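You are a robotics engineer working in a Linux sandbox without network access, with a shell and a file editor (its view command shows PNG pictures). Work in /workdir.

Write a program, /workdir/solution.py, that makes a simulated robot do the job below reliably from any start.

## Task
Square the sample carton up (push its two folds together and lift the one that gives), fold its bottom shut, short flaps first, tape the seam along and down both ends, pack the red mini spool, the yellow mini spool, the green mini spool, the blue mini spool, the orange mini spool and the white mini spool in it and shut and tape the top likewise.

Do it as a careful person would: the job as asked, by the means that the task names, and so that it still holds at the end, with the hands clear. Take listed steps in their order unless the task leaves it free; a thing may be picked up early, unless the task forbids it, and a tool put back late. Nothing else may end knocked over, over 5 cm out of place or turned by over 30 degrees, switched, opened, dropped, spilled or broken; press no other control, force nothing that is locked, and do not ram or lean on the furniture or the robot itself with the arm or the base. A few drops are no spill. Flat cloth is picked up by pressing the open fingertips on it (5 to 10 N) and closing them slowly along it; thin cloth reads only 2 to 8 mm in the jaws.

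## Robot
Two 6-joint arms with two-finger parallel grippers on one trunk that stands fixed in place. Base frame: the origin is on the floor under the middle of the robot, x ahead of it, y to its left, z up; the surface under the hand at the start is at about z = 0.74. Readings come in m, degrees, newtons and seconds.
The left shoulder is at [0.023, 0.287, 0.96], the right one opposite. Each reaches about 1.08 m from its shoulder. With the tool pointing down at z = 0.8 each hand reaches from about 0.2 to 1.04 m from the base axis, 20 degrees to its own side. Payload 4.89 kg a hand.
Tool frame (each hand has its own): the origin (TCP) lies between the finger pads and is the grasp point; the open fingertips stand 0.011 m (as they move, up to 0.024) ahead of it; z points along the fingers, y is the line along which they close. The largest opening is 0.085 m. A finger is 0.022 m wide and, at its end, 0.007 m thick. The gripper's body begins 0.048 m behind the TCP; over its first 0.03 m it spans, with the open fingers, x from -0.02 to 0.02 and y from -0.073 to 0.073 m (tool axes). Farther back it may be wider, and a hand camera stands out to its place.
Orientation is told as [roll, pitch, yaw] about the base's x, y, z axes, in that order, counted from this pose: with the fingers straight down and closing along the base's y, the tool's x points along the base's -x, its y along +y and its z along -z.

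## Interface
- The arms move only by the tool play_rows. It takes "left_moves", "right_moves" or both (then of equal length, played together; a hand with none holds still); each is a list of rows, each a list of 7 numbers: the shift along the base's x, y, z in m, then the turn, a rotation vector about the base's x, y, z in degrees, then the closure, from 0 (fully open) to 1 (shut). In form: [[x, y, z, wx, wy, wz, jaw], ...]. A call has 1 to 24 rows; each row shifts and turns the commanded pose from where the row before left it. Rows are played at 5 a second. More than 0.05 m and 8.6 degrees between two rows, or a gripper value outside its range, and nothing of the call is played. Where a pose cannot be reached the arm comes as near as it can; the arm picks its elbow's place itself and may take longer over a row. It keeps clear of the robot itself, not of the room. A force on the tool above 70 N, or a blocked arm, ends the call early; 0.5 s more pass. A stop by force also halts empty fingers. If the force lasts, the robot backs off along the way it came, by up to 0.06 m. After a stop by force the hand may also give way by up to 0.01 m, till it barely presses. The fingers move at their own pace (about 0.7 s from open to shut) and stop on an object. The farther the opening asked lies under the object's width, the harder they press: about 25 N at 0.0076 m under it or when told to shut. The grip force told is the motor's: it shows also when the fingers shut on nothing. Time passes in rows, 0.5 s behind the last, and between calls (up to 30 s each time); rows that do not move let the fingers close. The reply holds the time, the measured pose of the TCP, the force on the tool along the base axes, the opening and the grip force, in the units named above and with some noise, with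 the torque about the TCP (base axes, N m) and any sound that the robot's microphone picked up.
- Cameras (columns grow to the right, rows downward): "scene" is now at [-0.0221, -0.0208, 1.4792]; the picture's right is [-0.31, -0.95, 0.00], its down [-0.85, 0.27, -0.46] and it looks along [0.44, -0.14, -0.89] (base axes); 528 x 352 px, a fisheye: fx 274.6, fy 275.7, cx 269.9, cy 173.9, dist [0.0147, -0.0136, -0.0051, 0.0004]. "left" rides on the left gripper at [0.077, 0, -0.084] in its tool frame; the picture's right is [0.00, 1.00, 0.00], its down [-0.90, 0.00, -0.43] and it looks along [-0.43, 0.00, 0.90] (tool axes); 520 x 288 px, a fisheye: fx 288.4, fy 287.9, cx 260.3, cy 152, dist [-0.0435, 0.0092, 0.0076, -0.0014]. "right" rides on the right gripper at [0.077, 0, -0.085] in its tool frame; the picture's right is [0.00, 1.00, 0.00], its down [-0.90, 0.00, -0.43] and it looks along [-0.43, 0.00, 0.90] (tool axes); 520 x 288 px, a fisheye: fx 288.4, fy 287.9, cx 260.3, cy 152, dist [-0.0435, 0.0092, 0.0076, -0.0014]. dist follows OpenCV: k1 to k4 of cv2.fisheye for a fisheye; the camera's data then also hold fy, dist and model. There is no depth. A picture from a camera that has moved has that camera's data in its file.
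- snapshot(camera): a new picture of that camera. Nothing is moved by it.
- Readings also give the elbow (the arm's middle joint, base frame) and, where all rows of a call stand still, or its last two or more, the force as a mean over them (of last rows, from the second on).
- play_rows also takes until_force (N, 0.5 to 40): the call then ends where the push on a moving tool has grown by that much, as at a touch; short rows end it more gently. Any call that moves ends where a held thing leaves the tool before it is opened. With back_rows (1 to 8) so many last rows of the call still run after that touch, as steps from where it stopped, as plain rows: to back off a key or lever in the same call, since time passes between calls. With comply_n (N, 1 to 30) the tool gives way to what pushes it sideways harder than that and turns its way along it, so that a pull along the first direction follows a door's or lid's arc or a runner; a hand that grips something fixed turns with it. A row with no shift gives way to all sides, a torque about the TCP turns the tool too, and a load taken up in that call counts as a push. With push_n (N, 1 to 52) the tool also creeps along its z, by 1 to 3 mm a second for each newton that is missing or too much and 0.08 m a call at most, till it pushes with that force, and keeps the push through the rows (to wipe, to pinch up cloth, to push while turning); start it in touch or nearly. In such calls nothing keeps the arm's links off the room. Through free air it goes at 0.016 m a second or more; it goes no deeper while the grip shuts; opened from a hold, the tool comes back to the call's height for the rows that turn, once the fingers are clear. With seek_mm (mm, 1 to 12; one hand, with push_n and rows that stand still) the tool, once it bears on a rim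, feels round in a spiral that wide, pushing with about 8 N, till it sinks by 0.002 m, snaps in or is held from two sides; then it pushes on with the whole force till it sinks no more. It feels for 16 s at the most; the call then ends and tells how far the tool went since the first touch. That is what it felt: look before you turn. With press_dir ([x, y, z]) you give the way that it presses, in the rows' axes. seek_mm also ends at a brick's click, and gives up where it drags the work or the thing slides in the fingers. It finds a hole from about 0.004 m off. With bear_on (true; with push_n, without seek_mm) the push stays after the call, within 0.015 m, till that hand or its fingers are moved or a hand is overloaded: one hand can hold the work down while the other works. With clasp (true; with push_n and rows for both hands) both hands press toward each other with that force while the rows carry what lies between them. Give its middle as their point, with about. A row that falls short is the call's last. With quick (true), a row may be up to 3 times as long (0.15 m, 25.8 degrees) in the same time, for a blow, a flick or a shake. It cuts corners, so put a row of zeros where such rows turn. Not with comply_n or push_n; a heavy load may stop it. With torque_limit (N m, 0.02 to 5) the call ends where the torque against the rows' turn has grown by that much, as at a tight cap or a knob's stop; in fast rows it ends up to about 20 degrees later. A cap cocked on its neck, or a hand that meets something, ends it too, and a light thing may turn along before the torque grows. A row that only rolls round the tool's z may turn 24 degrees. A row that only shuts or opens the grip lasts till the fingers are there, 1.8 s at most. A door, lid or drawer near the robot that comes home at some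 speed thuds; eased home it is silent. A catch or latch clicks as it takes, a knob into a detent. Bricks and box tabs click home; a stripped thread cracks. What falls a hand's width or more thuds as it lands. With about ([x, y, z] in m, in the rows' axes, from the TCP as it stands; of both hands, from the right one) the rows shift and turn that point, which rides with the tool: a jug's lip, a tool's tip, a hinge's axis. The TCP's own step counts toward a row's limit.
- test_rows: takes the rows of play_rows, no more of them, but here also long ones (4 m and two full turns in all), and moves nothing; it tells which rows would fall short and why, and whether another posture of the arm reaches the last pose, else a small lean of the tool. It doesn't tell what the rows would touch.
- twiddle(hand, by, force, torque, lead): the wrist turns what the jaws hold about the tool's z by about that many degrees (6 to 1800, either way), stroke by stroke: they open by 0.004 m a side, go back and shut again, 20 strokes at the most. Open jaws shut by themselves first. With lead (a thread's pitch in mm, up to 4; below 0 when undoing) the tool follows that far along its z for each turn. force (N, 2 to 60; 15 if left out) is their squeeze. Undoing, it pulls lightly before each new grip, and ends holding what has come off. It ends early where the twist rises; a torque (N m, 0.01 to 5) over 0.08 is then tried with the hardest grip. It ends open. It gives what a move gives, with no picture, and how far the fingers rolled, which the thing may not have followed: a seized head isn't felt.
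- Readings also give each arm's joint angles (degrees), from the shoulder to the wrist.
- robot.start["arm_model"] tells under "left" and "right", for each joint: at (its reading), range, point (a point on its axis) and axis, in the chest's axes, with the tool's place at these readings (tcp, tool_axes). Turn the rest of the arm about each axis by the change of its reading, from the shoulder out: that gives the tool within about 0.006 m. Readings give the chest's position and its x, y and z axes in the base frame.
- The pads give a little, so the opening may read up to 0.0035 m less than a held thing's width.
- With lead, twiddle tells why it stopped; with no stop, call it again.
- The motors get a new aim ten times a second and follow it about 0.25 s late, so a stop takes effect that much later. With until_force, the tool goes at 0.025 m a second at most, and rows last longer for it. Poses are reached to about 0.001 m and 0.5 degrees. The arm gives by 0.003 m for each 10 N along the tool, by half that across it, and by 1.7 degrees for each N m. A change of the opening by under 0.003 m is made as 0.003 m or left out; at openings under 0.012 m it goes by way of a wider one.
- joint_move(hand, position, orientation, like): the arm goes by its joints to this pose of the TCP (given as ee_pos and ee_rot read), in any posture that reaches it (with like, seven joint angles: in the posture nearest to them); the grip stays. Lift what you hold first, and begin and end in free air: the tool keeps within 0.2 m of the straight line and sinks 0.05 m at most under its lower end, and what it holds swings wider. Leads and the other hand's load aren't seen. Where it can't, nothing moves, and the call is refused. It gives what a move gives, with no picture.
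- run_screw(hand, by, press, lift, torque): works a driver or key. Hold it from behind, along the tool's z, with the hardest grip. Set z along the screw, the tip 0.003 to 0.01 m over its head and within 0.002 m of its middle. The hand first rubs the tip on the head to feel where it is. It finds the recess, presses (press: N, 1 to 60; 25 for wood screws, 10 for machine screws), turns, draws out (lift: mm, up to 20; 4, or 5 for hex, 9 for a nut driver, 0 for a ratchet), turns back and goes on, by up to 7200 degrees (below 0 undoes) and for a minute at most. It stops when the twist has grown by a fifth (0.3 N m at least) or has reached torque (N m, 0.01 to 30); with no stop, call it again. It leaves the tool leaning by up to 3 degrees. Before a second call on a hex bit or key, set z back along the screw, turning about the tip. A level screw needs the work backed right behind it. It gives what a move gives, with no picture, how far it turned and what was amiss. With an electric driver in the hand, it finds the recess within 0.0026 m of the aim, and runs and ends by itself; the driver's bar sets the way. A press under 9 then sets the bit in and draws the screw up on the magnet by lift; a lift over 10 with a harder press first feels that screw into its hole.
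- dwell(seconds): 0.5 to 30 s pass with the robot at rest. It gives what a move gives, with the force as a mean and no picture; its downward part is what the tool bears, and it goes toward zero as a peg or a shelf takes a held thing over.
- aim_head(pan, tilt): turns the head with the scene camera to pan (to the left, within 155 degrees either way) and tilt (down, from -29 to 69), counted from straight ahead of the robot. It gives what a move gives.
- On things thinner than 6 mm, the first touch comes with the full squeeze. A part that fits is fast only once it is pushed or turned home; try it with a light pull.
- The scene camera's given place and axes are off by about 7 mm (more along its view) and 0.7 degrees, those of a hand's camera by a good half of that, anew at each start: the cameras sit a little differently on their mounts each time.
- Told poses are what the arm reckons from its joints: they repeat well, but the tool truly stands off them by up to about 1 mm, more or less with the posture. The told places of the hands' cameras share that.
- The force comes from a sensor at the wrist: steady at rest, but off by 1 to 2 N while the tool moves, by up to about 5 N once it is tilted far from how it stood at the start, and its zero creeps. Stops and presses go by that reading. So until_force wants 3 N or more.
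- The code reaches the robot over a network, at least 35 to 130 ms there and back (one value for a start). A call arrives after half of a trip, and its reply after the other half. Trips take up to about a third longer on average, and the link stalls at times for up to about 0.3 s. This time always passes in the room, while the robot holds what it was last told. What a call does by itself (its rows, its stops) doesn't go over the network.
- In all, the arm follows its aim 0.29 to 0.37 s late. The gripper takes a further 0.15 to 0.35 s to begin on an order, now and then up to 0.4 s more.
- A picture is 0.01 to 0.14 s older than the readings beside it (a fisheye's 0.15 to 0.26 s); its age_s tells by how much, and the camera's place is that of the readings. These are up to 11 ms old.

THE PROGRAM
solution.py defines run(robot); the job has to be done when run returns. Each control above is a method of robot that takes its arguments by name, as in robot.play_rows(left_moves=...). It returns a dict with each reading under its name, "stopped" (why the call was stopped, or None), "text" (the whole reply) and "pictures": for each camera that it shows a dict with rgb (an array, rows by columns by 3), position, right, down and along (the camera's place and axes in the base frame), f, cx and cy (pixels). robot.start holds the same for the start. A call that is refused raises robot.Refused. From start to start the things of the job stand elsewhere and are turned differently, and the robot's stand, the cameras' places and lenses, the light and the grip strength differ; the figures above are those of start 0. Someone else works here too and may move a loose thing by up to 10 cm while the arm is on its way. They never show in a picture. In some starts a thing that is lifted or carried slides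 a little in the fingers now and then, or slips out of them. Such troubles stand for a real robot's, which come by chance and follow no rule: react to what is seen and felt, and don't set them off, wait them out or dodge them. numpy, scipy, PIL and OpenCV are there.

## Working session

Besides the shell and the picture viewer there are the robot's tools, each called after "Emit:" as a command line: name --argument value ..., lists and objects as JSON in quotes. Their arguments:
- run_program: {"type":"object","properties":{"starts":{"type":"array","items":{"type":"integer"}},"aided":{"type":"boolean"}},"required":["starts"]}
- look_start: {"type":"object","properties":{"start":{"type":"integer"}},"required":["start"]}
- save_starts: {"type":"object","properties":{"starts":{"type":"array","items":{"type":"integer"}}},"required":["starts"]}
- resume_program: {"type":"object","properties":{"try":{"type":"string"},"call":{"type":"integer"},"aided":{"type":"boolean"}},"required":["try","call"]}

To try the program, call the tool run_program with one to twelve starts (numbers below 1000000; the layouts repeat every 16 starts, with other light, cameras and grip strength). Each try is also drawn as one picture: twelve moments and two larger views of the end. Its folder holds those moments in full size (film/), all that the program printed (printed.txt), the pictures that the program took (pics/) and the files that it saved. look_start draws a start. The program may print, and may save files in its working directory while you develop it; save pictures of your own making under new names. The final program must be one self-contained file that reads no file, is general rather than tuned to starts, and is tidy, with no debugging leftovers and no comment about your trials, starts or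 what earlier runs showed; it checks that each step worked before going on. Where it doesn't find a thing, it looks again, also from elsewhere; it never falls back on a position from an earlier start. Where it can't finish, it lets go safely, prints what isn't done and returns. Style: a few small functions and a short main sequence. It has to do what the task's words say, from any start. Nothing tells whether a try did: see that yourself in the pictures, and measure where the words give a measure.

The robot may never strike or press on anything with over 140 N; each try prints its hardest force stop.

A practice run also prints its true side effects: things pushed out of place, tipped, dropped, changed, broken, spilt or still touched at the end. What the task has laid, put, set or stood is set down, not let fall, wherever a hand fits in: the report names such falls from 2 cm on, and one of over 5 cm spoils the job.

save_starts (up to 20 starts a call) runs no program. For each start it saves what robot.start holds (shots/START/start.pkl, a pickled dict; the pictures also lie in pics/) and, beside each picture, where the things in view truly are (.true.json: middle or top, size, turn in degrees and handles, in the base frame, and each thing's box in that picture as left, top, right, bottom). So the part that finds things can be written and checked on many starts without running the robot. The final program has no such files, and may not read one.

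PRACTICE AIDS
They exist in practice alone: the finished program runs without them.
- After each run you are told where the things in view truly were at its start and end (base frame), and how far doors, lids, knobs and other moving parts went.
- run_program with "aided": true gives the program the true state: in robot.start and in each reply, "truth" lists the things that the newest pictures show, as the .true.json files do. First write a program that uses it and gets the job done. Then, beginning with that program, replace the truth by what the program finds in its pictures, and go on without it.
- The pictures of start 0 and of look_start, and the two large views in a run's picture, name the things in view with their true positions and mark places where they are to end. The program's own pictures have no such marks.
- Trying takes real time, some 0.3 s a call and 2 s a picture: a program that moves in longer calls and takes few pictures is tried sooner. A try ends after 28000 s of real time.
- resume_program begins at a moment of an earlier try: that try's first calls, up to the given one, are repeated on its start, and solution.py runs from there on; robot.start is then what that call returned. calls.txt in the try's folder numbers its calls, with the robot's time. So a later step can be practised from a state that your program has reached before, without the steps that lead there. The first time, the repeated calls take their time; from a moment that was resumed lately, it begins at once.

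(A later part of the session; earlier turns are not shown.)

```bash
cd /workdir && cat src/10_base.py
```

```text
"""Squares a flat carton, folds and tapes its bottom, packs six spools and tapes the top."""
import re
from collections import namedtuple

import cv2
import numpy as np
from scipy.optimize import least_squares
from scipy.spatial.transform import Rotation

X, Y, Z = np.eye(3)
HANDS = ("left", "right")
DOWN = np.diag([-1.0, 1.0, -1.0])     # tool axes with the fingers straight down
OPEN = 0.085
TABLE = 0.74
CRUISE = 1.08                         # height at which the hands clear everything on the table

# The carton: inside half length and half width, flap length, card thickness, and the heights
# of the long and the short flaps' creases over the middle of the walls.
LENGTH, WIDTH, FLAP, CARD = 0.12, 0.085, 0.085, 0.0036
LONG_CREASE, SHORT_CREASE = 0.051, 0.047
LID = LONG_CREASE + CARD              # a shut end, from the middle of the walls
RIM = LONG_CREASE + FLAP              # an open end
HEADING = 55.0                        # with the seam turned so, the arms don't cross when taping

SPOOL_RADIUS, SPOOL_HEIGHT = 0.027, 0.038
COLOURS = ("red", "yellow", "green", "blue", "orange", "white")


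class Trouble(Exception):
    """A step did not work."""


# ---------------------------------------------------------------- geometry

def vec(*parts):
    return np.array(parts, float)


def unit(v):
    return v / np.linalg.norm(v, axis=-1, keepdims=True)


def turn(axis, degrees):
    return Rotation.from_rotvec(np.radians(degrees) * axis).as_matrix()


def turn_between(start, end):
    """Rotation vector, in degrees, that takes one orientation to another."""
    return np.degrees(Rotation.from_matrix(end @ start.T).as_rotvec())


class Pose(namedtuple("Pose", "p R opening", defaults=(None,))):
    """A place and axes: those of a thing, or of a tool together with its jaws' opening."""

    def at(self, point):
        """Points given in this frame, in the base frame."""
        return self.p + np.asarray(point, float) @ self.R.T

    def local(self, point):
        return (np.asarray(point, float) - self.p) @ self.R

    def carry(self, pose):
        """A pose given in this frame, in the base frame."""
        return Pose(self.at(pose.p), self.R @ pose.R, pose.opening)

    def shift(self, by):
        return self._replace(p=self.p + by)

    def height(self, z):
        return self.shift(Z * (z - self.p[2]))

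    def jaws(self, opening):
        return self._replace(opening=opening)

    @property
    def heading(self):
        return np.degrees(np.arctan2(self.R[1, 0], self.R[0, 0]))


def level(place, z, heading):
    return Pose(vec(place[0], place[1], z), turn(Z, heading))


def tip_reach(opening):
    """How far the fingertips stand ahead of the TCP."""
    return np.interp(opening, [0, 0.03, 0.045, 0.06, 0.075, OPEN],
                     [0.0235, 0.023, 0.0213, 0.0187, 0.0143, 0.0105])


def tip_at(point, R, opening, x=0.0, y=0.0):
    """The tool pose that puts the spot (x, y) of the fingertips' plane at a point."""
    return Pose(point - R @ vec(x, y, tip_reach(opening)), R, opening)


def tip_on(point, normal, R, opening, finger=0):
    """The tool pose that rests both fingertips, or finger +1 or -1, on a face."""
    slope = np.abs(normal @ R)
    half = 0.00325 if finger else opening / 2 + 0.0065
    return tip_at(point + normal * (0.011 * slope[0] + half * slope[1]), R, opening,
                  y=finger * (opening / 2 + 0.00325))


# ---------------------------------------------------------------- the arms

MIRROR = {"left": np.diag([1.0, -1.0, 1.0]), "right": np.eye(3)}
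SHOULDER = vec(0.06, -0.42, 0.96)     # of the right arm; the left one is its mirror image
UPPER_ARM, FOREARM, WRIST_OFFSET, WRIST, HAND = 0.425, 0.392, 0.134, 0.1, 0.242
JOINT_RANGE = vec([-165, -90, 18, -60, 12, -170], [165, 107, 159, 267, 165, 170])


def joints_for(hand, pose):
    """Joint angles that reach a pose with the elbow up, or None."""
    mirror = MIRROR[hand]
    R = mirror @ pose.R @ mirror
    wrist = mirror @ pose.p - R[:, 2] * HAND - SHOULDER
    radius = np.hypot(*wrist[:2])
    if radius <= WRIST_OFFSET:
        return None
    q1 = np.degrees(np.arctan2(wrist[1], wrist[0]) - np.arcsin(WRIST_OFFSET / radius))
    along = R[:, 2] @ turn(Z, q1)
    q5 = np.degrees(np.arccos(np.clip(along[1], -1, 1)))
    pitch = np.degrees(np.arctan2(-along[0], -along[2]))
    out, _, up = wrist @ turn(Z, q1) - turn(Y, pitch)[:, 0] * WRIST
    bend = (out ** 2 + up ** 2 - UPPER_ARM ** 2 - FOREARM ** 2) / (2 * UPPER_ARM * FOREARM)
    if abs(bend) > 1:
        return None
    q3 = np.degrees(np.arccos(bend))
    q2 = np.degrees(np.arctan2(out, up)
                    - np.arctan2(FOREARM * np.sqrt(1 - bend ** 2), UPPER_ARM + FOREARM * bend))
    q = vec(q1, q2, q3, (q2 + q3 - pitch + 76) % 360 - 76, q5, 0)
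    roll = tool_axes("right", q).T @ R
    q[5] = np.degrees(np.arctan2(roll[1, 0], roll[0, 0]))
    return q


def tool_axes(hand, q):
    R = turn(Z, q[0]) @ turn(Y, q[1] + q[2] - q[3]) @ turn(X, 90 - q[4]) @ DOWN @ turn(Z, q[5])
    return MIRROR[hand] @ R @ MIRROR[hand]


def reaches(hand, *poses):
    """Whether the arm reaches these poses with some room left in every joint."""
    return all(q is not None and np.all(q > JOINT_RANGE[0]) and np.all(q < JOINT_RANGE[1])
               for q in (joints_for(hand, pose) for pose in poses))


def blend(start, end, part):
    R = Rotation.from_rotvec(np.radians(turn_between(start.R, end.R)) * part).as_matrix()
    return Pose(start.p + (end.p - start.p) * part, R @ start.R, end.opening)


def rows_needed(start, end, step, spin):
    return max(1, int(np.ceil(max(np.linalg.norm(end.p - start.p) / step,
                                  np.linalg.norm(turn_between(start.R, end.R)) / spin))))


def subdivide(start, stations, step, spin):
    """Fills in rows between stations; each is a dict with a pose for either hand."""
    rows = []
    for end in stations:
        count = max(rows_needed(start[h], end[h], step, spin) for h in HANDS)
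        rows += [{h: blend(start[h], end[h], (k + 1) / count) for h in HANDS} for k in range(count)]
        start = end
    return rows


class Arms:
    """Moves both hands through absolute poses and keeps the latest readings."""

    def __init__(self, robot):
        self.robot = robot
        self.reply = robot.start
        self.told = {h: self.measured(h) for h in HANDS}    # the robot's own commanded poses
        self.goal = dict(self.told)                         # where the hands are meant to be
        self.sounds = ""

    def measured(self, hand):
        R = Rotation.from_euler("xyz", self.reply[hand + "_ee_rot"], degrees=True).as_matrix()
        return Pose(vec(*self.reply[hand + "_ee_pos"]), R @ DOWN, self.reply[hand + "_opening"])

    def force(self, hand):
        return vec(*self.reply[hand + "_ft_force"])

    def picture(self, camera):
        return self.robot.snapshot(camera=camera)["pictures"][camera]

    def go(self, left=None, right=None, step=0.04, spin=8.0):
        """Moves along a pose or a list of poses for each hand; a hand with none holds its own."""
        paths = {h: [path] if isinstance(path, Pose) else path
                 for h, path in zip(HANDS, (left, right)) if path is not None}
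        stations = [{**self.goal, **dict(zip(paths, poses))} for poses in zip(*paths.values())]
        rows = subdivide(self.goal, stations, step, spin)
        while rows:
            rows = subdivide(self.told, rows[:1], 0.049, 8.5) + rows[1:]
            rows = rows[self.play(rows[:24]):]
        self.goal = stations[-1]

    def play(self, rows):
        """Plays one call and returns how many of its rows are done."""
        moves = {h + "_moves": [[*(b[h].p - a[h].p).tolist(), *turn_between(a[h].R, b[h].R).tolist(),
                                 float(np.clip(1 - b[h].opening / OPEN, 0, 1))]
                                for a, b in zip([self.told] + rows, rows)] for h in HANDS}
        self.reply = self.robot.play_rows(**moves)
        self.sounds += " ".join(re.findall(r"heard:(.*)", self.reply["text"]))
        why = self.reply["stopped"] or "".join(re.findall(r".*out of reach.*", self.reply["text"]))
        if not why:
            self.told = rows[-1]
            return len(rows)
        row = re.search(r"row (\d+)", why)
        done = min(int(row[1]), len(rows)) - 1 if row else len(rows) - 1
        self.told = {h: self.measured(h).jaws(rows[done][h].opening) for h in HANDS}
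        if "held thing left" in why:      # also told when two fingers just stop touching the card
            return done
        self.goal = dict(self.told)
        raise Trouble(why)

    def shift(self, hand, by, step=0.04):
        self.go(**{hand: self.goal[hand].shift(by)}, step=step)

    def grip(self, hand, opening):
        """Moves the jaws and returns the opening that they reach."""
        self.go(**{hand: self.goal[hand].jaws(opening)})
        return self.measured(hand).opening

    def rebase(self, hand):
        """Counts further moves from where a hand in free air truly is."""
        pose = self.measured(hand).jaws(self.goal[hand].opening)
        self.told, self.goal = {**self.told, hand: pose}, {**self.goal, hand: pose}

    def travel(self, over=CRUISE, **ends):
        """Goes up, across and down to poses in free air, turning the way that the joints allow."""
        legs = {}
        for hand, end in ends.items():
            self.rebase(hand)
            start = self.goal[hand]
            first = np.delete(vec(*self.reply[hand + "_joint angles"]), 2)
            last = joints_for(hand, end)
            if last is None:
                raise Trouble(f"the {hand} hand cannot reach {end.p.round(2)}")
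            legs[hand] = (start.height(max(over, start.p[2])), end.height(max(over, end.p[2])),
                          first, last)
        count = 1 + int(max(max(np.abs(last - first).max() / 7, np.linalg.norm(b.p - a.p) / 0.04)
                            for a, b, first, last in legs.values()))
        self.go(**{hand: [a] + [Pose(a.p + (b.p - a.p) * t, tool_axes(hand, first + (last - first) * t),
                                     b.opening) for t in np.arange(1, count) / count] + [b, ends[hand]]
                   for hand, (a, b, first, last) in legs.items()}, spin=8.4)

    def park(self, *hands):
        self.travel(**{h: Pose(MIRROR[h] @ vec(0.5, -0.45, CRUISE), DOWN, OPEN) for h in hands})

    def press(self, hand, direction, newtons, limit, unloaded=None):
        """Advances in small steps until the hand pushes so hard; returns how far it went."""
        unloaded = self.force(hand) if unloaded is None else unloaded
        gone = 0.0
        while (unloaded - self.force(hand)) @ direction < newtons:
            if gone >= limit:
                raise Trouble(f"the {hand} hand found nothing to press on")
            self.shift(hand, direction * 0.003)
            gone += 0.003
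        return gone
```

```bash
cd /workdir && cat src/30_steps.py; cat dev/stub.py; cat dev/t1.py; cat dev/build; cat dev/lg
```

```text
# ---------------------------------------------------------------- squaring and turning the carton

def side_hand(side, tilt, lean):
    """Axes of a hand at the +y (side 1) or -y side: camera outward, tilted out, leant toward -x."""
    return turn(Y, -lean) @ turn(X, -side * tilt) @ turn(Z, -side * 90) @ DOWN


def squeeze_folds(arms, flat, stations, step):
    """Leads both folds round the crease that stays on the table.

    A station gives the left and the right fold's angle over the table, how far each hand is
    told to go into its fold, and the two hands' tilts."""
    crease = vec(0, -LENGTH, 0.0035)
    left, right = [], []
    for left_angle, right_angle, bite, left_tilt, right_tilt in stations:
        a = crease + turn(X, left_angle) @ Y * 2 * LENGTH
        b = crease - turn(X, -right_angle) @ Y * 2 * WIDTH
        inward = unit(b - a) * bite
        left.append(flat.carry(tip_at(a + inward, side_hand(1, left_tilt, 30), 0, -0.011, -0.0065)))
        right.append(flat.carry(tip_at(b - inward, side_hand(-1, right_tilt, 0), 0.06, -0.011)))
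    if step is None:
        arms.travel(left=left[0].shift(Z * 0.06), right=right[0].shift(Z * 0.06), over=0.95)
        for hand in HANDS:
            arms.rebase(hand)
    arms.go(left, right, step=step or 0.02, spin=5)


def open_tube(arms, flat):
    """Pushes the folds together, lifts the right one and bends on past square, for it springs back."""
    squeeze_folds(arms, flat, [(0, 2, -0.012, 6, 10)], None)
    squeeze_folds(arms, flat, [(0, 2, 0, 6, 10), (0, 1.4, 0.018, 6, 10)], 0.003)
    squeeze_folds(arms, flat, [(0, 6, 0.018, 6, 10)], 0.002)
    squeeze_folds(arms, flat, [(0, angle, bite, 6, 10) for angle, bite in
                               ((12, 0.009), (16, 0.006), (22, 0.004), (30, 0.002))], 0.005)
    rise = [(0, b, 0.002, 6, 10 + (b - 30) * 0.6) for b in range(35, 61, 5)]
    over = [(a, 60 + a / 3, 0.002, min(6 + 2 * a, 40), 28 + a / 4) for a in range(3, 55, 3)]
    squeeze_folds(arms, flat, rise + over + over[-1:] * 15, 0.012)
    back = [(a, b, 0.002, min(6 + 4 * a, 40), 42) for a, b in
            ((45, 81), (36, 84), (24, 86), (15, 85), (8, 82), (4, 78))]
    squeeze_folds(arms, flat, back + [(4, 70, -0.01, 22, 42)], 0.015)


def quarter_turn(arms, start, end, half_gap, depth, below):
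    """Clasps the carton between both hands and tips it away from the robot by a right angle.

    start and end are frames at its middle with y from hand to hand; depth and below are its
    extents from there along +x and -z at the start."""
    def hands(frame, lean, gap):
        return [frame.carry(tip_at(side * gap * Y, side_hand(side, 45, lean), OPEN, -0.011))
                for side in (1, -1)]

    tight, loose = half_gap - 0.0025, half_gap + 0.025
    left, right = hands(start, 45, loose)
    arms.travel(left=left, right=right, over=start.p[2] + 0.17)
    unloaded = arms.force("left") - arms.force("right")
    arms.go(*hands(start, 45, tight), step=0.005)
    if (arms.force("left") - arms.force("right") - unloaded) @ start.R[:, 1] < 5:
        raise Trouble("the hands did not get hold of the carton")
    path = []
    for angle in range(0, 91, 5):
        lift = TABLE + 0.02 + vec(depth, 0, below) @ turn(Y, angle)[:, 2]
        path.append(hands(blend(start, end, angle / 90).height(lift), 45 - angle, tight))
    arms.go(*zip(*path), step=0.012)
    arms.go(*zip(hands(end, -45, tight), hands(end, -45, loose)), step=0.005)


def slide_by_flap(arms, box, target):
    """Slides the open carton to another place and heading by one of its upright long flaps."""
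    grasp = Pose(vec(-WIDTH - CARD / 2, 0, RIM - 0.008), turn(Z, -90) @ DOWN, 0.05)
    arms.travel(right=box.carry(grasp), over=box.p[2] + RIM + 0.05)
    if not 0.002 < arms.grip("right", 0) < 0.007:
        raise Trouble("the hand missed the flap")
    arms.go(right=[blend(box, target, t).carry(grasp.jaws(0)) for t in np.linspace(0, 1, 13)[1:]],
            step=0.015, spin=5)
    arms.grip("right", 0.04)
    arms.shift("right", Z * 0.06)


# ---------------------------------------------------------------- folding the flaps

def on_flap(crease, out, angle, radius, R, opening, finger=0, clear=0.0):
    """Fingertips on the outside of a flap that is folded in from upright by an angle."""
    swing = turn(np.cross(out, Z), angle)
    normal = swing @ out
    return tip_on(crease + swing @ Z * radius + normal * (CARD + clear), normal, R, opening, finger)


FOLDING = {"left": side_hand(1, 40, 0), "right": turn(Y, -15) @ turn(Z, 180) @ DOWN}


def fold_short_flaps(arms, box):
    """Folds both short flaps against each other; the open right hand ends up holding both."""
    def left(angle, clear=0.0):
        radius = np.interp(angle, [0, 45, 90], [0.073, 0.066, 0.045])
        return box.carry(on_flap(vec(0, LENGTH, SHORT_CREASE), Y, angle, radius,
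                                 FOLDING["left"], 0, clear=clear))

    def right(angle, clear=0.0):
        radius = np.interp(angle, [0, 45, 90], [0.073, 0.07, 0.074])
        return box.carry(on_flap(vec(0, -LENGTH, SHORT_CREASE), -Y, angle, radius,
                                 FOLDING["right"], OPEN, 1, clear))

    arms.travel(left=left(0, 0.025), right=right(0, 0.025), over=box.p[2] + RIM + 0.05)
    late = range(54, 95, 10)
    angles = [(a, a) for a in range(0, 46, 9)] + [(a, 45) for a in late] + [(94, a) for a in late]
    arms.go([left(a) for a, _ in angles], [right(a) for _, a in angles], step=0.012)


def fold_long_flaps(arms, box):
    """Folds the long flaps over the held short ones; the open left hand ends up holding both.

    A push on one flap would shove the light carton away, so the left hand pinches its flap and
    turns it about the crease, which also anchors the carton while the right hand folds the other."""
    def pinch(angle, opening=0.0, back=0.0):
        swing = turn(Y, -angle)
        place = vec(WIDTH, LENGTH - 0.01 + back, LONG_CREASE) + swing @ vec(CARD / 2, 0, 0.068)
        return box.carry(Pose(place, side_hand(1, 62, angle), opening))

    def left(angle, clear=0.0):
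        radius = np.interp(angle, [20, 90], [0.065, 0.039])
        return box.carry(on_flap(vec(WIDTH, 0.07, LONG_CREASE), X, angle, radius,
                                 FOLDING["left"], OPEN, 1, clear))

    def right(angle, clear=0.0):
        crease = vec(-WIDTH, np.interp(angle, [40, 90], [0, -0.04]), LONG_CREASE)
        radius = np.interp(angle, [0, 50, 90], [0.074, 0.06, 0.055])
        return box.carry(on_flap(crease, -X, angle, radius, FOLDING["right"], OPEN, clear=clear))

    along = box.R[:, 1]
    away = arms.goal["left"].shift(along * 0.06 + Z * 0.03).jaws(0.04)
    arms.go(left=[away, pinch(0, 0.04, 0.05), pinch(0, 0.04)])
    if not 0.002 < arms.grip("left", 0) < 0.007:
        raise Trouble("the hand missed the long flap")
    arms.go(left=[pinch(a) for a in range(5, 61, 5)], step=0.008)
    arms.go(right=[arms.goal["right"].shift(Z * 0.12), right(0, 0.02).shift(Z * 0.045), right(0, 0.02)])
    arms.go(right=[right(a) for a in range(0, 91, 10)] + [right(90, -0.007)], step=0.01)
    arms.go(left=[pinch(a) for a in range(55, 29, -5)])
    arms.grip("left", 0.02)
    arms.go(left=[pinch(30, 0.02, 0.05), left(15, 0.01).shift(along * 0.085), left(15, 0.01)], step=0.02)
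    unloaded = arms.force("left")
    arms.go(left=[left(a) for a in range(20, 91, 10)] + [left(90, -0.014)], step=0.012)
    arms.shift("right", Z * 0.1)
    arms.press("left", -Z, 22, 0.012, unloaded)


# ---------------------------------------------------------------- taping

# In the gun's frame: the origin in its handle, x toward the roller, z up as it lies.
ROLLER, ROLLER_RADIUS = vec(0.235, -0.032, 0), 0.012
GUN_GRASP = Pose(vec(0.046, 0, 0), turn(Y, -48) @ turn(Z, 180) @ DOWN, 0.0)
TAIL = 0.058                          # how far the tape runs down each end


def take_gun(arms, gun):
    grasp = gun.carry(GUN_GRASP).jaws(0.05)
    arms.travel(right=grasp.shift(Z * 0.06), over=0.9)
    arms.rebase("right")
    arms.go(right=grasp, step=0.015)
    if not 0.017 < arms.grip("right", 0) < 0.027:
        raise Trouble("the hand missed the gun's handle")
    arms.shift("right", Z * 0.1, step=0.015)


def return_gun(arms, gun, grasp):
    arms.travel(right=gun.carry(grasp).shift(Z * 0.05), over=1.0)
    arms.go(right=gun.carry(grasp), step=0.006)
    arms.grip("right", 0.05)
    arms.shift("right", Z * 0.1)


def tape_seam(arms, box, grasp):
    """Rolls one strip up the far end, along the seam and down the near end, and cuts it."""
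    def roller(along, up, slope):
        """The tool pose with the roller's axis there and the handle at this slope."""
        R = turn(X, slope) @ np.column_stack([-Y, Z, -X])
        return box.carry(Pose(vec(0, along, up) - R @ ROLLER, R).carry(grasp))

    along = box.R[:, 1]
    end, top = LENGTH + CARD + ROLLER_RADIUS, LID + ROLLER_RADIUS
    arms.sounds = ""
    arms.travel(right=roller(-end - 0.04, LID - TAIL, 100), over=1.05)
    arms.rebase("right")
    arms.go(right=roller(-end - 0.007, LID - TAIL, 100), step=0.01)
    wall = -end - 0.007 + arms.press("right", along, 3.5, 0.03) + 0.003
    arms.go(right=[roller(wall, LID, 100), roller(wall + 0.004, top - 0.006, 97),
                   roller(wall + 0.015, top - 0.006, 92)], step=0.004)
    arms.go(right=roller(-0.07, top - 0.006, 82), step=0.006)
    if "rip" not in arms.sounds:
        raise Trouble("the tape did not take")
    aside = box.carry(tip_on(vec(0.06, 0.01, LID), Z, turn(Z, -65) @ side_hand(1, 45, 0), 0.04))
    arms.go(left=[arms.goal["left"].shift(Z * 0.035), aside.shift(Z * 0.02)])
    unloaded = arms.force("left")
    arms.go(left=aside.shift(Z * -0.008), step=0.006)
    arms.press("left", -Z, 22, 0.02, unloaded)
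    arms.go(right=[roller(0.03, top - 0.006, 68), roller(end - 0.02, top - 0.007, 45)], step=0.008)
    arms.go(right=[roller(end - 0.009, top - 0.008, 40), roller(end - 0.007, LID - 0.003, 32),
                   roller(end - 0.007, LID - TAIL, 32)], step=0.004, spin=2)
    for slope in range(40, 71, 6):
        arms.go(right=roller(end - 0.003, LID - TAIL - 0.002, slope), spin=3)
        if "snap" in arms.sounds:
            break
    else:
        raise Trouble("the tape was not cut")
    arms.go(right=[arms.goal["right"].shift(along * 0.025), arms.goal["right"].shift(along * 0.025 + Z * 0.11)])
    arms.shift("left", Z * 0.06)


# ======== dev only
import pickle, glob
np.set_printoptions(precision=4, suppress=True, linewidth=200)
_log = open('log.txt', 'w')
def log(*a): print(*a, file=_log, flush=True)
def _short(n): return ''.join(w[0] if w not in('back','bottom') else {'back':'K','bottom':'b'}[w] for w in n.replace('sample carton ','').split())
def tr(t):
    o=[]
    for x in sorted(t or [],key=lambda x:x['name'][::-1]):
        if 'now' in x:
            if _short(x['name']) not in('Kw','rw') and abs(x['now'])>1.5: o.append(f"{_short(x['name'])}={x['now']:.0f}")
        elif x['name'] in('sample carton','red tape gun'): o.append(f"{x['name'][-3:]}{x['centre']} y{x['yaw']:.0f} t{x['tilt']}")
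    return ' '.join(o)
_go, _pic = Arms.go, Arms.picture
HIST = {}; JOB = {}; COUNT = [0]
def go(s, left=None, right=None, **k):
    import sys
    n = len(s.sounds); f = sys._getframe(1); via = ''
    while f.f_code.co_name in ('shift', 'grip', 'travel', 'press', 'park'): via = f.f_code.co_name; f = f.f_back
    try: _go(s, left, right, **k)
    finally:
        o = f"{s.reply['clock']:.1f} {f.f_code.co_name[:9]}.{via[:2]}"
        for h, p in zip(HANDS, (left, right)):
            if p is not None: m = s.measured(h); o += f" {h[0]}{np.round(m.p*1000).astype(int)} e{np.round((m.p-s.goal[h].p)*1000).astype(int)} F{np.round(s.force(h)).astype(int)} o{m.opening*1000:.0f}"
        log(re.sub(r'\[ +', '[', re.sub(' +', ' ', o)), s.sounds[n:])
        HIST[s.reply['clock']] = ({h: tuple(v) for h, v in s.told.items()}, {h: tuple(v) for h, v in s.goal.items()}); pickle.dump(HIST, open('hist.pkl', 'wb'))
def picture(s, camera, name=None):
    import sys
    r = s.robot.snapshot(camera=camera); p = r['pictures'][camera]; s.truth = r.get('truth'); COUNT[0] += 1
    name = name or f"p{COUNT[0]:03d}_{sys._getframe(1).f_code.co_name}"
    log('  #', name, tr(s.truth)); pickle.dump({'pic': p, 'truth': s.truth, 'camera': camera, 'reply': {k: v for k, v in s.reply.items() if k != 'pictures'}}, open(name + '.pkl', 'wb')); return p
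Arms.go, Arms.picture = go, picture
def resumed(robot):
    a = Arms(robot)
    if a.reply['clock'] > 0:
        for f in sorted(glob.glob('/workdir/runs/*/hist.pkl'))[::-1]:
            d = pickle.load(open(f, 'rb')); k = min(d, key=lambda k: abs(k - a.reply['clock']))
            if abs(k - a.reply['clock']) < .11 and np.linalg.norm(d[k][0]['right'][0] - a.told['right'].p) < .03:
                a.told, a.goal = [{h: Pose(*v) for h, v in x.items()} for x in d[k]]; log('state from', f); break
    return a
def thing(a, n): return next((x for x in a.truth or [] if x['name'] == n), None)
def run(robot):
    a = resumed(robot); robot.aim_head(pan=-14, tilt=45)
    flat = level((.725,-.215), TABLE, 0)
    global squeeze_folds
    sq = squeeze_folds
    def squeeze_folds(*x): sq(*x); a.picture('scene')
    open_tube(a, flat)
    work = (.68,-.225)
    quarter_turn(a, level((.725,-.23), TABLE+WIDTH+CARD, 0), level(work, TABLE+RIM, 0), LENGTH+CARD, RIM, WIDTH+CARD); a.picture('scene')
    a.park('left')
    box = level(work, TABLE+RIM, HEADING)
    slide_by_flap(a, level(work, TABLE+RIM, 0), box); a.picture('scene')
    fold_short_flaps(a, box); a.picture('scene')
    fold_long_flaps(a, box); a.picture('scene')
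    gun = level((.738,-.638), .769, 5); gun = gun._replace(p=gun.at((-.0935,-.0175,0)))
    a.travel(right=gun.carry(GUN_GRASP).jaws(.05).height(.95))
    take_gun(a, gun); a.picture('right')
    try: tape_seam(a, box, GUN_GRASP)
    except Trouble as e: log(e)
    a.picture('scene')
#!/bin/bash
cd /workdir; if [ -z "$1" ]; then cat src/*.py > solution.py; else cat src/*.py dev/stub.py dev/$1.py > solution.py; fi; python3 -m py_compile solution.py
#!/bin/bash
cat $(ls -d /workdir/runs/${3:-}*|tail -1)/log.txt | cut -c1-${2:-190} | tail -n +${1:-1}
```

```bash
cd /workdir && dev/lg; cat dev/show.py; cat dev/e5b.py; cat dev/e5.py; ls runs/028*
```

```text
6.3 squeeze_f.tr l[719 -70 826] e[0 0 1] F[0 -2 -2] o0 r[725 -532 827] e[0 -1 1] F[1 -1 0] o60 
8.0 squeeze_f. l[720 -70 766] e[0 0 0] F[0 -1 -2] o0 r[725 -531 766] e[0 0 0] F[1 -1 0] o60 
  # p001_squeeze_folds lw=2 ton[0.725, -0.215, 0.742] y-90 t0 gun[0.738, -0.638, 0.769] y5 t0
11.3 squeeze_f. l[723 -84 766] e[3 16 0] F[-1 42 2] o0 r[725 -518 767] e[0 -16 3] F[0 -46 1] o60 
  # p002_squeeze_folds lw=2 ton[0.727, -0.215, 0.742] y-90 t0 gun[0.738, -0.638, 0.769] y5 t0
13.7 squeeze_f. l[723 -83 766] e[3 16 -1] F[-1 43 2] o0 r[725 -516 782] e[0 -16 5] F[1 -42 3] o61 
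  # p003_squeeze_folds lw=7 ton[0.727, -0.215, 0.742] y-90 t0 gun[0.738, -0.638, 0.769] y5 t0
17.8 squeeze_f. l[720 -82 766] e[0 2 -1] F[0 5 -2] o0 r[725 -496 846] e[0 -2 1] F[1 -7 1] o60 
  # p004_squeeze_folds lw=30 ton[0.725, -0.215, 0.742] y-90 t0 gun[0.738, -0.638, 0.769] y5 t0
32.8 squeeze_f. l[725 -172 949] e[0 0 -1] F[-1 -1 -4] o0 r[724 -389 918] e[0 0 1] F[1 -5 3] o61 
  # p005_squeeze_folds lw=135 ton[0.724, -0.267, 0.839] y-90 t55
38.2 squeeze_f. l[722 -68 773] e[0 0 -1] F[-1 -2 -3] o0 r[724 -422 914] e[-1 1 0] F[1 -3 0] o60 
  # p006_squeeze_folds lw=91 ton[0.725, -0.28, 0.742] y-90 t0
43.5 quarter_t.tr l[726 -66 928] e[0 0 0] F[-1 -2 -4] o85 r[726 -401 949] e[0 0 0] F[2 -5 4] o84 
import sys,pickle,glob,numpy as np
import os
if os.path.exists('/workdir/pics/v.png'): os.remove('/workdir/pics/v.png')
from PIL import Image,ImageDraw
# usage: show.py run cols scale names...
run=sorted(glob.glob('/workdir/runs/*'))[-1] if sys.argv[1]=='last' else glob.glob(f'/workdir/runs/{sys.argv[1]}_*')[0]
cols=int(sys.argv[2]); sc=float(sys.argv[3]); ims=[]
names=sys.argv[4:]
fs=[]
for n in names: fs+=sorted(glob.glob(f'{run}/{n}.pkl'))
for f in fs:
    a=pickle.load(open(f,'rb'))['pic']['rgb']
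    if a.shape[0]==288: a=a[::-1,::-1]
    im=Image.fromarray(a); im=im.resize((int(im.width*sc),int(im.height*sc)),Image.LANCZOS); ImageDraw.Draw(im).text((3,3),f.split('/')[-1][:-4],fill=(255,0,255)); ims.append(im)
W=max(i.width for i in ims);H=max(i.height for i in ims)
o=Image.new('RGB',(W*cols,H*((len(ims)+cols-1)//cols)))
for k,i in enumerate(ims): o.paste(i,(k%cols*W,k//cols*H))
o.save('/workdir/pics/v.png')
def run(robot):
    b=Bot(robot)
    X=0.725; Y=-0.215; T=0.74
    RL=frame((0,0,-1),(1,0,0)); RR=frame((0,0,-1),(-1,0,0))
    E=V(-.011,0,.0187)
    B=V(X,Y-.12,.7435)
    def P(a,c,sq,tl,tr_,dz=0):
        A=B+.24*V(0,np.cos(np.radians(a)),np.sin(np.radians(a))); C=B+.17*V(0,-np.cos(np.radians(c)),np.sin(np.radians(c))); d=unit(C-A)
        return at_pt(A+d*sq+V(0,0,dz),rot((1,0,0),-tl)@RL,E,.06),at_pt(C-d*sq+V(0,0,dz),rot((1,0,0),tr_)@RR,E,.06)
    def go(ws,**k): ps=[P(*w) for w in ws]; b.move(left=[p[0] for p in ps],right=[p[1] for p in ps],**k)
    go([(0,c,.001,6,10+(c-30)*.6) for c in range(35,61,5)],speed=.01)
    up=[(a,60+a*.25,.001,min(6+a*2,40),28+a*.2) for a in range(3,76,3)]
    go(up[:18],speed=.02); b.snap('scene','a1')
    go(up[18:24],speed=.02); b.snap('scene','a2')
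    for a,c in((54,78),(36,84),(24,86),(15,85),(8,82),(5,75),(4,66),(3,57)):
        go([(a,c,.001,min(6+a*4,40),42)],speed=.02,turn=2); b.snap('scene',f'b{100-a}')
def run(robot):
    b=Bot(robot)
    robot.aim_head(pan=-14,tilt=45)
    X=0.725; Y=-0.215; T=0.74
    RL=frame((0,0,-1),(1,0,0)); RR=frame((0,0,-1),(-1,0,0))
    E=V(-.011,0,.0187)
    B=V(X,Y-.12,.7435)
    def P(a,c,sq,tl,tr_,dz=0):
        A=B+.24*V(0,np.cos(np.radians(a)),np.sin(np.radians(a))); C=B+.17*V(0,-np.cos(np.radians(c)),np.sin(np.radians(c))); d=unit(C-A)
        return at_pt(A+d*sq+V(0,0,dz),rot((1,0,0),-tl)@RL,E,.06),at_pt(C-d*sq+V(0,0,dz),rot((1,0,0),tr_)@RR,E,.06)
    def go(ws,**k): ps=[P(*w) for w in ws]; b.move(left=[p[0] for p in ps],right=[p[1] for p in ps],**k)
    go([(0,2,-.015,6,10,.15)]); go([(0,2,-.015,6,10,0)],speed=.02); go([(0,2,0,6,10)],speed=.005)
    go([(0,1.4,.018,6,10)],speed=.003)
    go([(0,6,.018,6,10)],speed=.002); b.snap('right','a0')
    go([(0,c,s,6,10) for c,s in((12,.009),(16,.006),(22,.004),(30,.002))],speed=.005)
    go([(0,c,.001,6+(c-30)*.6,10+(c-30)*.6) for c in range(35,66,5)],speed=.01)
    go([(a,65,.001,27+a*.2,31+a*.2) for a in range(4,65,4)],speed=.02); b.snap('scene','a1')
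    go([(64*t,105-40*t,.001,30+10*t,44) for t in np.linspace(1,0,17)[1:]],speed=.02); b.snap('scene','a2')
    go([(0,c,0,30,44) for c in range(100,69,-5)],speed=.01)
    go([(0,70,-.02,30,44,.01)],speed=.01); b.snap('scene','a3')
calls.txt
film
film.png
hist.pkl
log.txt
p001_squeeze_folds.pkl
p002_squeeze_folds.pkl
p003_squeeze_folds.pkl
p004_squeeze_folds.pkl
p005_squeeze_folds.pkl
p006_squeeze_folds.pkl
pics
printed.txt
solution.py
```

```bash
cd /workdir && cat shots/8/pics/*scene*.true.json | head -c 3500; ls shots/8 shots/8/pics; cat /tmp/k.py | tail -60
```

```text
{"time_s": 0.0, "things": [{"name": "sample carton", "centre": [0.725, -0.215, 0.742], "size": [0.24, 0.101, 0.004], "yaw": -90.0, "tilt": 0, "foot_top_z": [0.74, 0.743]}, {"name": "mini spool", "centre": [0.602, 0.102, 0.759], "size": [0.054, 0.054, 0.038], "yaw": 5.0, "tilt": 0, "foot_top_z": [0.74, 0.778], "box": [185, 178, 202, 196]}, {"name": "sample carton inside", "top": [0.68, -0.215, 0.828], "size": [0.228, 0.158], "yaw": -90.0}, {"name": "mini spool", "centre": [0.677, 0.169, 0.759], "size": [0.054, 0.054, 0.038], "yaw": 82.0, "tilt": 0, "foot_top_z": [0.74, 0.778], "box": [167, 165, 183, 183]}, {"name": "mini spool", "centre": [0.834, 0.042, 0.759], "size": [0.054, 0.054, 0.038], "yaw": -109.0, "tilt": 0, "foot_top_z": [0.74, 0.778], "box": [199, 132, 214, 147]}, {"name": "mini spool", "centre": [0.819, 0.137, 0.759], "size": [0.054, 0.054, 0.038], "yaw": 52.0, "tilt": 0, "foot_top_z": [0.74, 0.778], "box": [175, 137, 191, 154]}, {"name": "mini spool", "centre": [0.919, -0.021, 0.759], "size": [0.054, 0.054, 0.038], "yaw": -143.0, "tilt": 0, "foot_top_z": [0.74, 0.778], "box": [213, 116, 227, 132]}, {"name": "mini spool", "centre": [0.903, 0.124, 0.759], "size": [0.054, 0.054, 0.038], "yaw":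 -7.0, "tilt": 0, "foot_top_z": [0.74, 0.778], "box": [179, 123, 193, 139]}, {"name": "sample carton left bottom flap", "centre": [0.635, -0.18, 0.749], "handles": [[0.6, -0.207, 0.75]], "moves": "turns", "axis": [0.0, -1.0, 0.03], "pivot": [0.678, -0.18, 0.749], "now": 0.0, "shut_open": [90.0, 0.0], "box": [247, 157, 296, 182]}, {"name": "sample carton front bottom flap", "centre": [0.631, -0.215, 0.742], "handles": [[0.596, -0.176, 0.742]], "moves": "turns", "axis": [0.0, 1.0, 0.0], "pivot": [0.674, -0.215, 0.742], "now": 0.0, "shut_open": [90.0, 0.0], "box": [247, 158, 314, 183]}, {"name": "sample carton left wall", "centre": [0.725, -0.18, 0.749], "moves": "turns", "axis": [-1.0, 0.0, 0.0], "pivot": [0.725, -0.265, 0.75], "now": 2.0, "shut_open": [90.0, 0.0], "box": [241, 140, 289, 165]}, {"name": "sample carton back bottom flap", "centre": [0.631, -0.385, 0.752], "handles": [[0.596, -0.424, 0.752]], "moves": "turns", "axis": [0.0, -1.0, 0.0], "pivot": [0.674, -0.385, 0.752], "now": 0.0, "shut_open": [90.0, 0.0], "box": [291, 148, 355, 174]}, {"name": "sample carton back wall", "centre": [0.725, -0.385, 0.752], "moves": "turns", "axis": [-1.0, 0.0, 0.0], "pivot": [0.725, -0.505, 0.75], "now": 178.0, "shut_open": [90.0, 0.0], "box": [283, 131, 347, 157]}, {"name": "sample carton left top flap", "centre": [0.815, -0.18, 0.749], "handles": [[0.85, -0.18, 0.749]], "moves": "turns", "axis": [0.0, 1.0, -0.03], "pivot": [0.772, -0.18, 0.749], "now": 0.0, "shut_open": [90.0, 0.0], "box": [239, 126, 283, 147]}, {"name": "sample carton front top flap", "centre": [0.819, -0.215, 0.742], "handles": [[0.854, -0.215, 0.742]], "moves": "turns", "axis": [0.0, -1.0, 0.0], "pivot": [0.776, -0.215, 0.742], "now": 0.0, "shut_open": [90.0, 0.0]}, {"name": "sample carton back top flap", "centre":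 [0.819, -0.385, 0.752], "handles": [[0.854, -0.385, 0.752]], "moves": "turns", "axis": [0.0, 1.0, 0.0], "pivot": [0.776, -0.385, 0.752], "now": 0.0, "shut_open": [90.0, 0.0], "box": [279, 118, 336, 139]}]}shots/8:
pics
start.pkl

shots/8/pics:
000_left.json
000_left.png
000_left.true.json
000_right.json
000_right.png
000_right.true.json
000_scene.json
000_scene.png
000_scene.true.json
    pts=[S,S+A@V(0,.138,0),S+A@(e+V(0,.138,0)),S+A@(e+V(0,.007,0)),S+A@(w+V(0,.007,0)),S+A@w1,S+A@w2]
    pts+=[pts[-1]+R[:,2]*.1,pts[-1]+R[:,2]*.242]
    pts=np.array(pts)
    return (pts@MIR,MIR@R@MIR) if h=='left' else (pts,R)
def ik(h,p,R,flip=False):
    p=np.array(p,float)
    if h=='left': p=MIR@p; R=MIR@R@MIR
    w=p-R[:,2]*.242-V(.06,-.42,.96); r=np.hypot(w[0],w[1])
    if r<.14: return None
    q1=np.degrees(np.arctan2(w[1],w[0])-np.arcsin(.134/r)); A=rot((0,0,1),q1); z=A.T@R[:,2]; w=A.T@w
    q5=np.degrees(np.arccos(np.clip(z[1],-1,1))); phi=np.degrees(np.arctan2(-z[0],-z[2]))
    if flip: q5=-q5; phi+=180
    B=rot((0,1,0),phi); u=w-B@V(.1,0,0); d=np.hypot(u[0],u[2]); c=(d*d-.425**2-.392**2)/(2*.425*.392)
    if abs(c)>1: return None
    q3=np.arccos(c); q2=np.degrees(np.arctan2(u[0],u[2])-np.arctan2(.392*np.sin(q3),.425+.392*c)); q3=np.degrees(q3)
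    q4=(q2+q3-phi+76)%360-76
    M=(A@B@rot((-1,0,0),q5-90)@R0).T@R
    return np.array([q1,q2,q3,q4,q5,np.degrees(np.arctan2(M[1,0],M[0,0]))])
def joints(b,h): return np.delete(np.array(b.last[h+'_joint angles']),2)
def jmove(b,n=None,**g):
    q={h:(joints(b,h),ik(h,w[0],w[1],joints(b,h)[4]<0)) for h,w in g.items()}
    log('jmove',{h:None if v[1] is None else np.round(v[1]) for h,v in q.items()})
    n=max(max(int(np.abs(v[1]-v[0]).max()/6)+1,int(np.linalg.norm(g[h][0]-b.cmd[h][0])/.035)+1) for h,v in q.items())
    P={}
    for h,w in g.items():
        P[h]=[(b.cmd[h][0]+(np.array(w[0])-b.cmd[h][0])*t,fk(h,q[h][0]+(q[h][1]-q[h][0])*t)[1],*w[2:]) for t in np.arange(1,n)/n]+[w]
    return b.move(turn=8.5,**P)
def clasp(c,psi,gam,gap,op=.085,yaw=0):
    o=[]
    for s in(1,-1):
        Z=rot((0,0,1),yaw); R=Z@rot((0,1,0),-psi)@rot((1,0,0),-s*gam)@frame((0,0,-1),(s,0,0))
        o.append(at_pt(np.array(c)+Z@V(0,s*gap,0),R,V(-.011,0,tipz(op)),op))
    return o
def both(b,ws,**k): return b.move(left=[w[0] for w in ws],right=[w[1] for w in ws],**k)
def on_plane(p,n,R,op=0.):
    """fingertips (centre over p) resting on the plane through p with outward normal n"""
    m=R.T@n; return at_pt(np.array(p)+n*(.011*abs(m[0])+(op/2+.0065)*abs(m[1])),R,V(0,0,tipz(op)),op)
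def flap(hinge,out,deg,r,R,op=0.,lift=0.):
    a=np.radians(deg); n=out*np.cos(a)+V(0,0,1)*np.sin(a); d=-out*np.sin(a)+V(0,0,1)*np.cos(a)
    return on_plane(hinge+d*r+n*(.0036+lift),n,R,op)
def finger_on(p,n,R,op,side):
    """side = world direction picking the finger, or None for both"""
    m=R.T@n
    if side is None: return on_plane(p,n,R,op)
    s=np.sign(R[:,1]@side)
    return at_pt(np.array(p)+n*(.011*abs(m[0])+.00325*abs(m[1])),R,V(0,s*(op/2+.00325),tipz(op)),op)
def flap2(hinge,out,deg,r,R,op=0.,lift=0.,side=None):
    a=np.radians(deg); n=out*np.cos(a)+V(0,0,1)*np.sin(a); d=-out*np.sin(a)+V(0,0,1)*np.cos(a)
    return finger_on(hinge+d*r+n*(.0036+lift),n,R,op,side)
BETA=np.radians(30); GP=V(.052,0,0); GR=frame((np.sin(BETA),0,-np.cos(BETA)),(0,-1,0))
def G(p,az,phi): Rg=gunR(az,phi); return (np.array(p)+Rg@(GP-ROLLER),Rg@GR)
U=V(0,1,0); W=V(1,0,0); Z=V(0,0,1)
def by(b,h,d,**k): return b.move(**{h:(b.cmd[h][0]+np.array(d),None)},**k)
def segs(h,q):
    P,R=fk(h,q); a=unit(P[5]-P[4]); b=unit(P[6]-P[5]); z=R[:,2]
    return dict(upper=(P[1],P[2],.055),elbow=(P[2]+a*.02,P[3]-a*.01,.06),fore=(P[3],P[4],.042),w1=(P[4]-a*.02,P[5],.042),w2=(P[5]-b*.02,P[6],.042),w3=(P[6]-z*.02,P[8]-z*.11,.045),cam=(P[8]+R@V(.077,0,-.085),P[8]+R@V(.04,0,-.13),.02),link=(P[8]+R@V(0,.05,-.065),P[8]+R@V(0,-.05,-.065),.022))
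def sd(s,t):
    k=np.linspace(0,1,15)[:,None]; A=s[0]+(s[1]-s[0])*k; B=t[0]+(t[1]-t[0])*k
    return np.linalg.norm(A[:,None]-B[None],axis=2).min()-s[2]-t[2]
def gap(A,B): return min((round(sd(a,b),3),i,j) for i,a in A.items() for j,b in B.items())
```

```bash
cd /workdir && python3 dev/show.py last 2 1.3 'p00[3-6]*'; cat runs/015*/log.txt | cut -c1-220 | tail -24
```

```text
l 30.6 [ 0.7255 -0.1743  0.9457] e [0.5 0.2 0.9] [ 0.1 -0.1 -0. ] F [-0.3, 0.4, -0.8] M [0.04, -0.05, 0.03] op 0.0596 
r 30.6 [ 0.7248 -0.3904  0.9163] e [-0.2 -0.4 -0.2] [-0.1  0.1 -0. ] F [1.3, -4.4, -0.1] M [0.35, 0.1, 0.19] op 0.0596 
  # b46 Kw=47 lw=133 rw=133 carton[0.725, -0.262, 0.84] y-90.0 t55 Kbf=0 lbf=0 rbf=-0 ltf=0 rtf=-0
l 32.4 [ 0.7258 -0.1198  0.8931] e [0.8 1.6 1.1] [-0.  -0.1 -0. ] F [-0.6, 3.2, 0.7] M [0.0, -0.02, 0.03] op 0.0599 
r 32.4 [ 0.725  -0.3725  0.9201] e [ 0.  -0.   1.1] [-0.  -0.1 -0.1] F [1.6, -4.3, 2.9] M [0.35, 0.07, 0.19] op 0.0596 
  # b64 Kw=59 lw=121 rw=121 carton[0.725, -0.235, 0.814] y-90.0 t37 Kbf=0 lbf=0 rbf=-0 ltf=0 rtf=-0
l 33.9 [ 0.7252 -0.0957  0.8481] e [ 0.2  0.6 -0.6] [ 0.1 -0.1 -0. ] F [-0.7, -0.7, -2.2] M [0.1, -0.05, 0.06] op 0.0599 
r 33.9 [ 0.725  -0.3666  0.9187] e [ 0.  -0.  -0.6] [0.  0.1 0. ] F [1.4, -3.6, 0.1] M [0.29, 0.15, 0.23] op 0.0596 
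  # b76 Kw=68 lw=112 rw=112 carton[0.725, -0.225, 0.792] y-90.0 t25 Kbf=0 lbf=0 rbf=-0 Ktf=0 ltf=0
l 35.2 [ 0.7249 -0.083   0.8131] e [-0.1  0.6 -0.2] [-0.  -0.1 -0. ] F [-1.1, -1.1, -2.2] M [0.07, -0.08, 0.07] op 0.0596 
r 35.2 [ 0.725  -0.3692  0.9191] e [0.  0.4 0.1] [0.  0.1 0. ] F [1.4, -3.1, 0.4] M [0.29, 0.14, 0.19] op 0.0591 
  # b85 Kw=78 lw=102 rw=102 carton[0.725, -0.22, 0.774] y-90.0 t15 lbf=0 rbf=-0 Ktf=0 ltf=0 ftf=0
l 36.6 [ 0.7251 -0.0779  0.7856] e [0.1 0.1 0.3] [-0.2  0.1 -0.1] F [-0.7, -1.0, -1.7] M [0.09, -0.04, 0.02] op 0.0596 
r 36.6 [ 0.7252 -0.3779  0.9181] e [0.2 0.6 0.2] [ 0.   0.1 -0. ] F [1.1, -2.7, 0.1] M [0.28, 0.1, 0.17] op 0.0591 
  # b92 Kw=87 lw=93 rw=93 carton[0.725, -0.218, 0.76] y-90.0 t9 lbf=0 rbf=-0 fbf=0 ltf=0 ftf=0
l 39.0 [ 0.7251 -0.0786  0.7768] e [ 0.1  0.1 -0.1] [-0.2 -0.1 -0.2] F [-0.7, -1.1, -1.2] M [0.09, -0.08, 0.0] op 0.0596 
r 39.0 [ 0.7248 -0.3985  0.9139] e [-0.2  0.3  0.1] [0.  0.1 0. ] F [1.6, -2.8, 0.0] M [0.32, 0.17, 0.23] op 0.0591 
  # b95 Kw=98 lw=82 rw=82 carton[0.725, -0.218, 0.742] y-90.0 t0 lbf=0 rbf=-0 fbf=0 ltf=0 ftf=0
l 40.3 [ 0.7248 -0.0794  0.7745] e [-0.2 -0.1  0.6] [-0.2 -0.2 -0.1] F [-0.6, -0.9, -0.5] M [0.11, -0.07, 0.0] op 0.0596 
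r 40.3 [ 0.7249 -0.4236  0.9052] e [-0.1  0.3  0.3] [ 0.   0.1 -0. ] F [1.2, -2.5, 0.3] M [0.26, 0.13, 0.18] op 0.0591 
  # b96 Kw=98 lw=82 rw=82 carton[0.725, -0.218, 0.742] y-90.0 t0 lbf=0 rbf=-0 fbf=0 ltf=0 ftf=0
l 41.7 [ 0.7252 -0.0802  0.7712] e [ 0.2 -0.2  0.4] [-0.2  0.2 -0.2] F [-0.3, -0.3, -0.1] M [0.08, -0.03, 0.0] op 0.0596 
r 41.7 [ 0.7251 -0.4471  0.8927] e [0.1 0.2 0.5] [ 0.   0.1 -0. ] F [1.1, -3.2, 0.0] M [0.37, 0.11, 0.17] op 0.0591 
  # b97 Kw=98 lw=82 rw=82 carton[0.725, -0.218, 0.742] y-90.0 t0 lbf=0 rbf=-0 fbf=0 ltf=0 ftf=0
```

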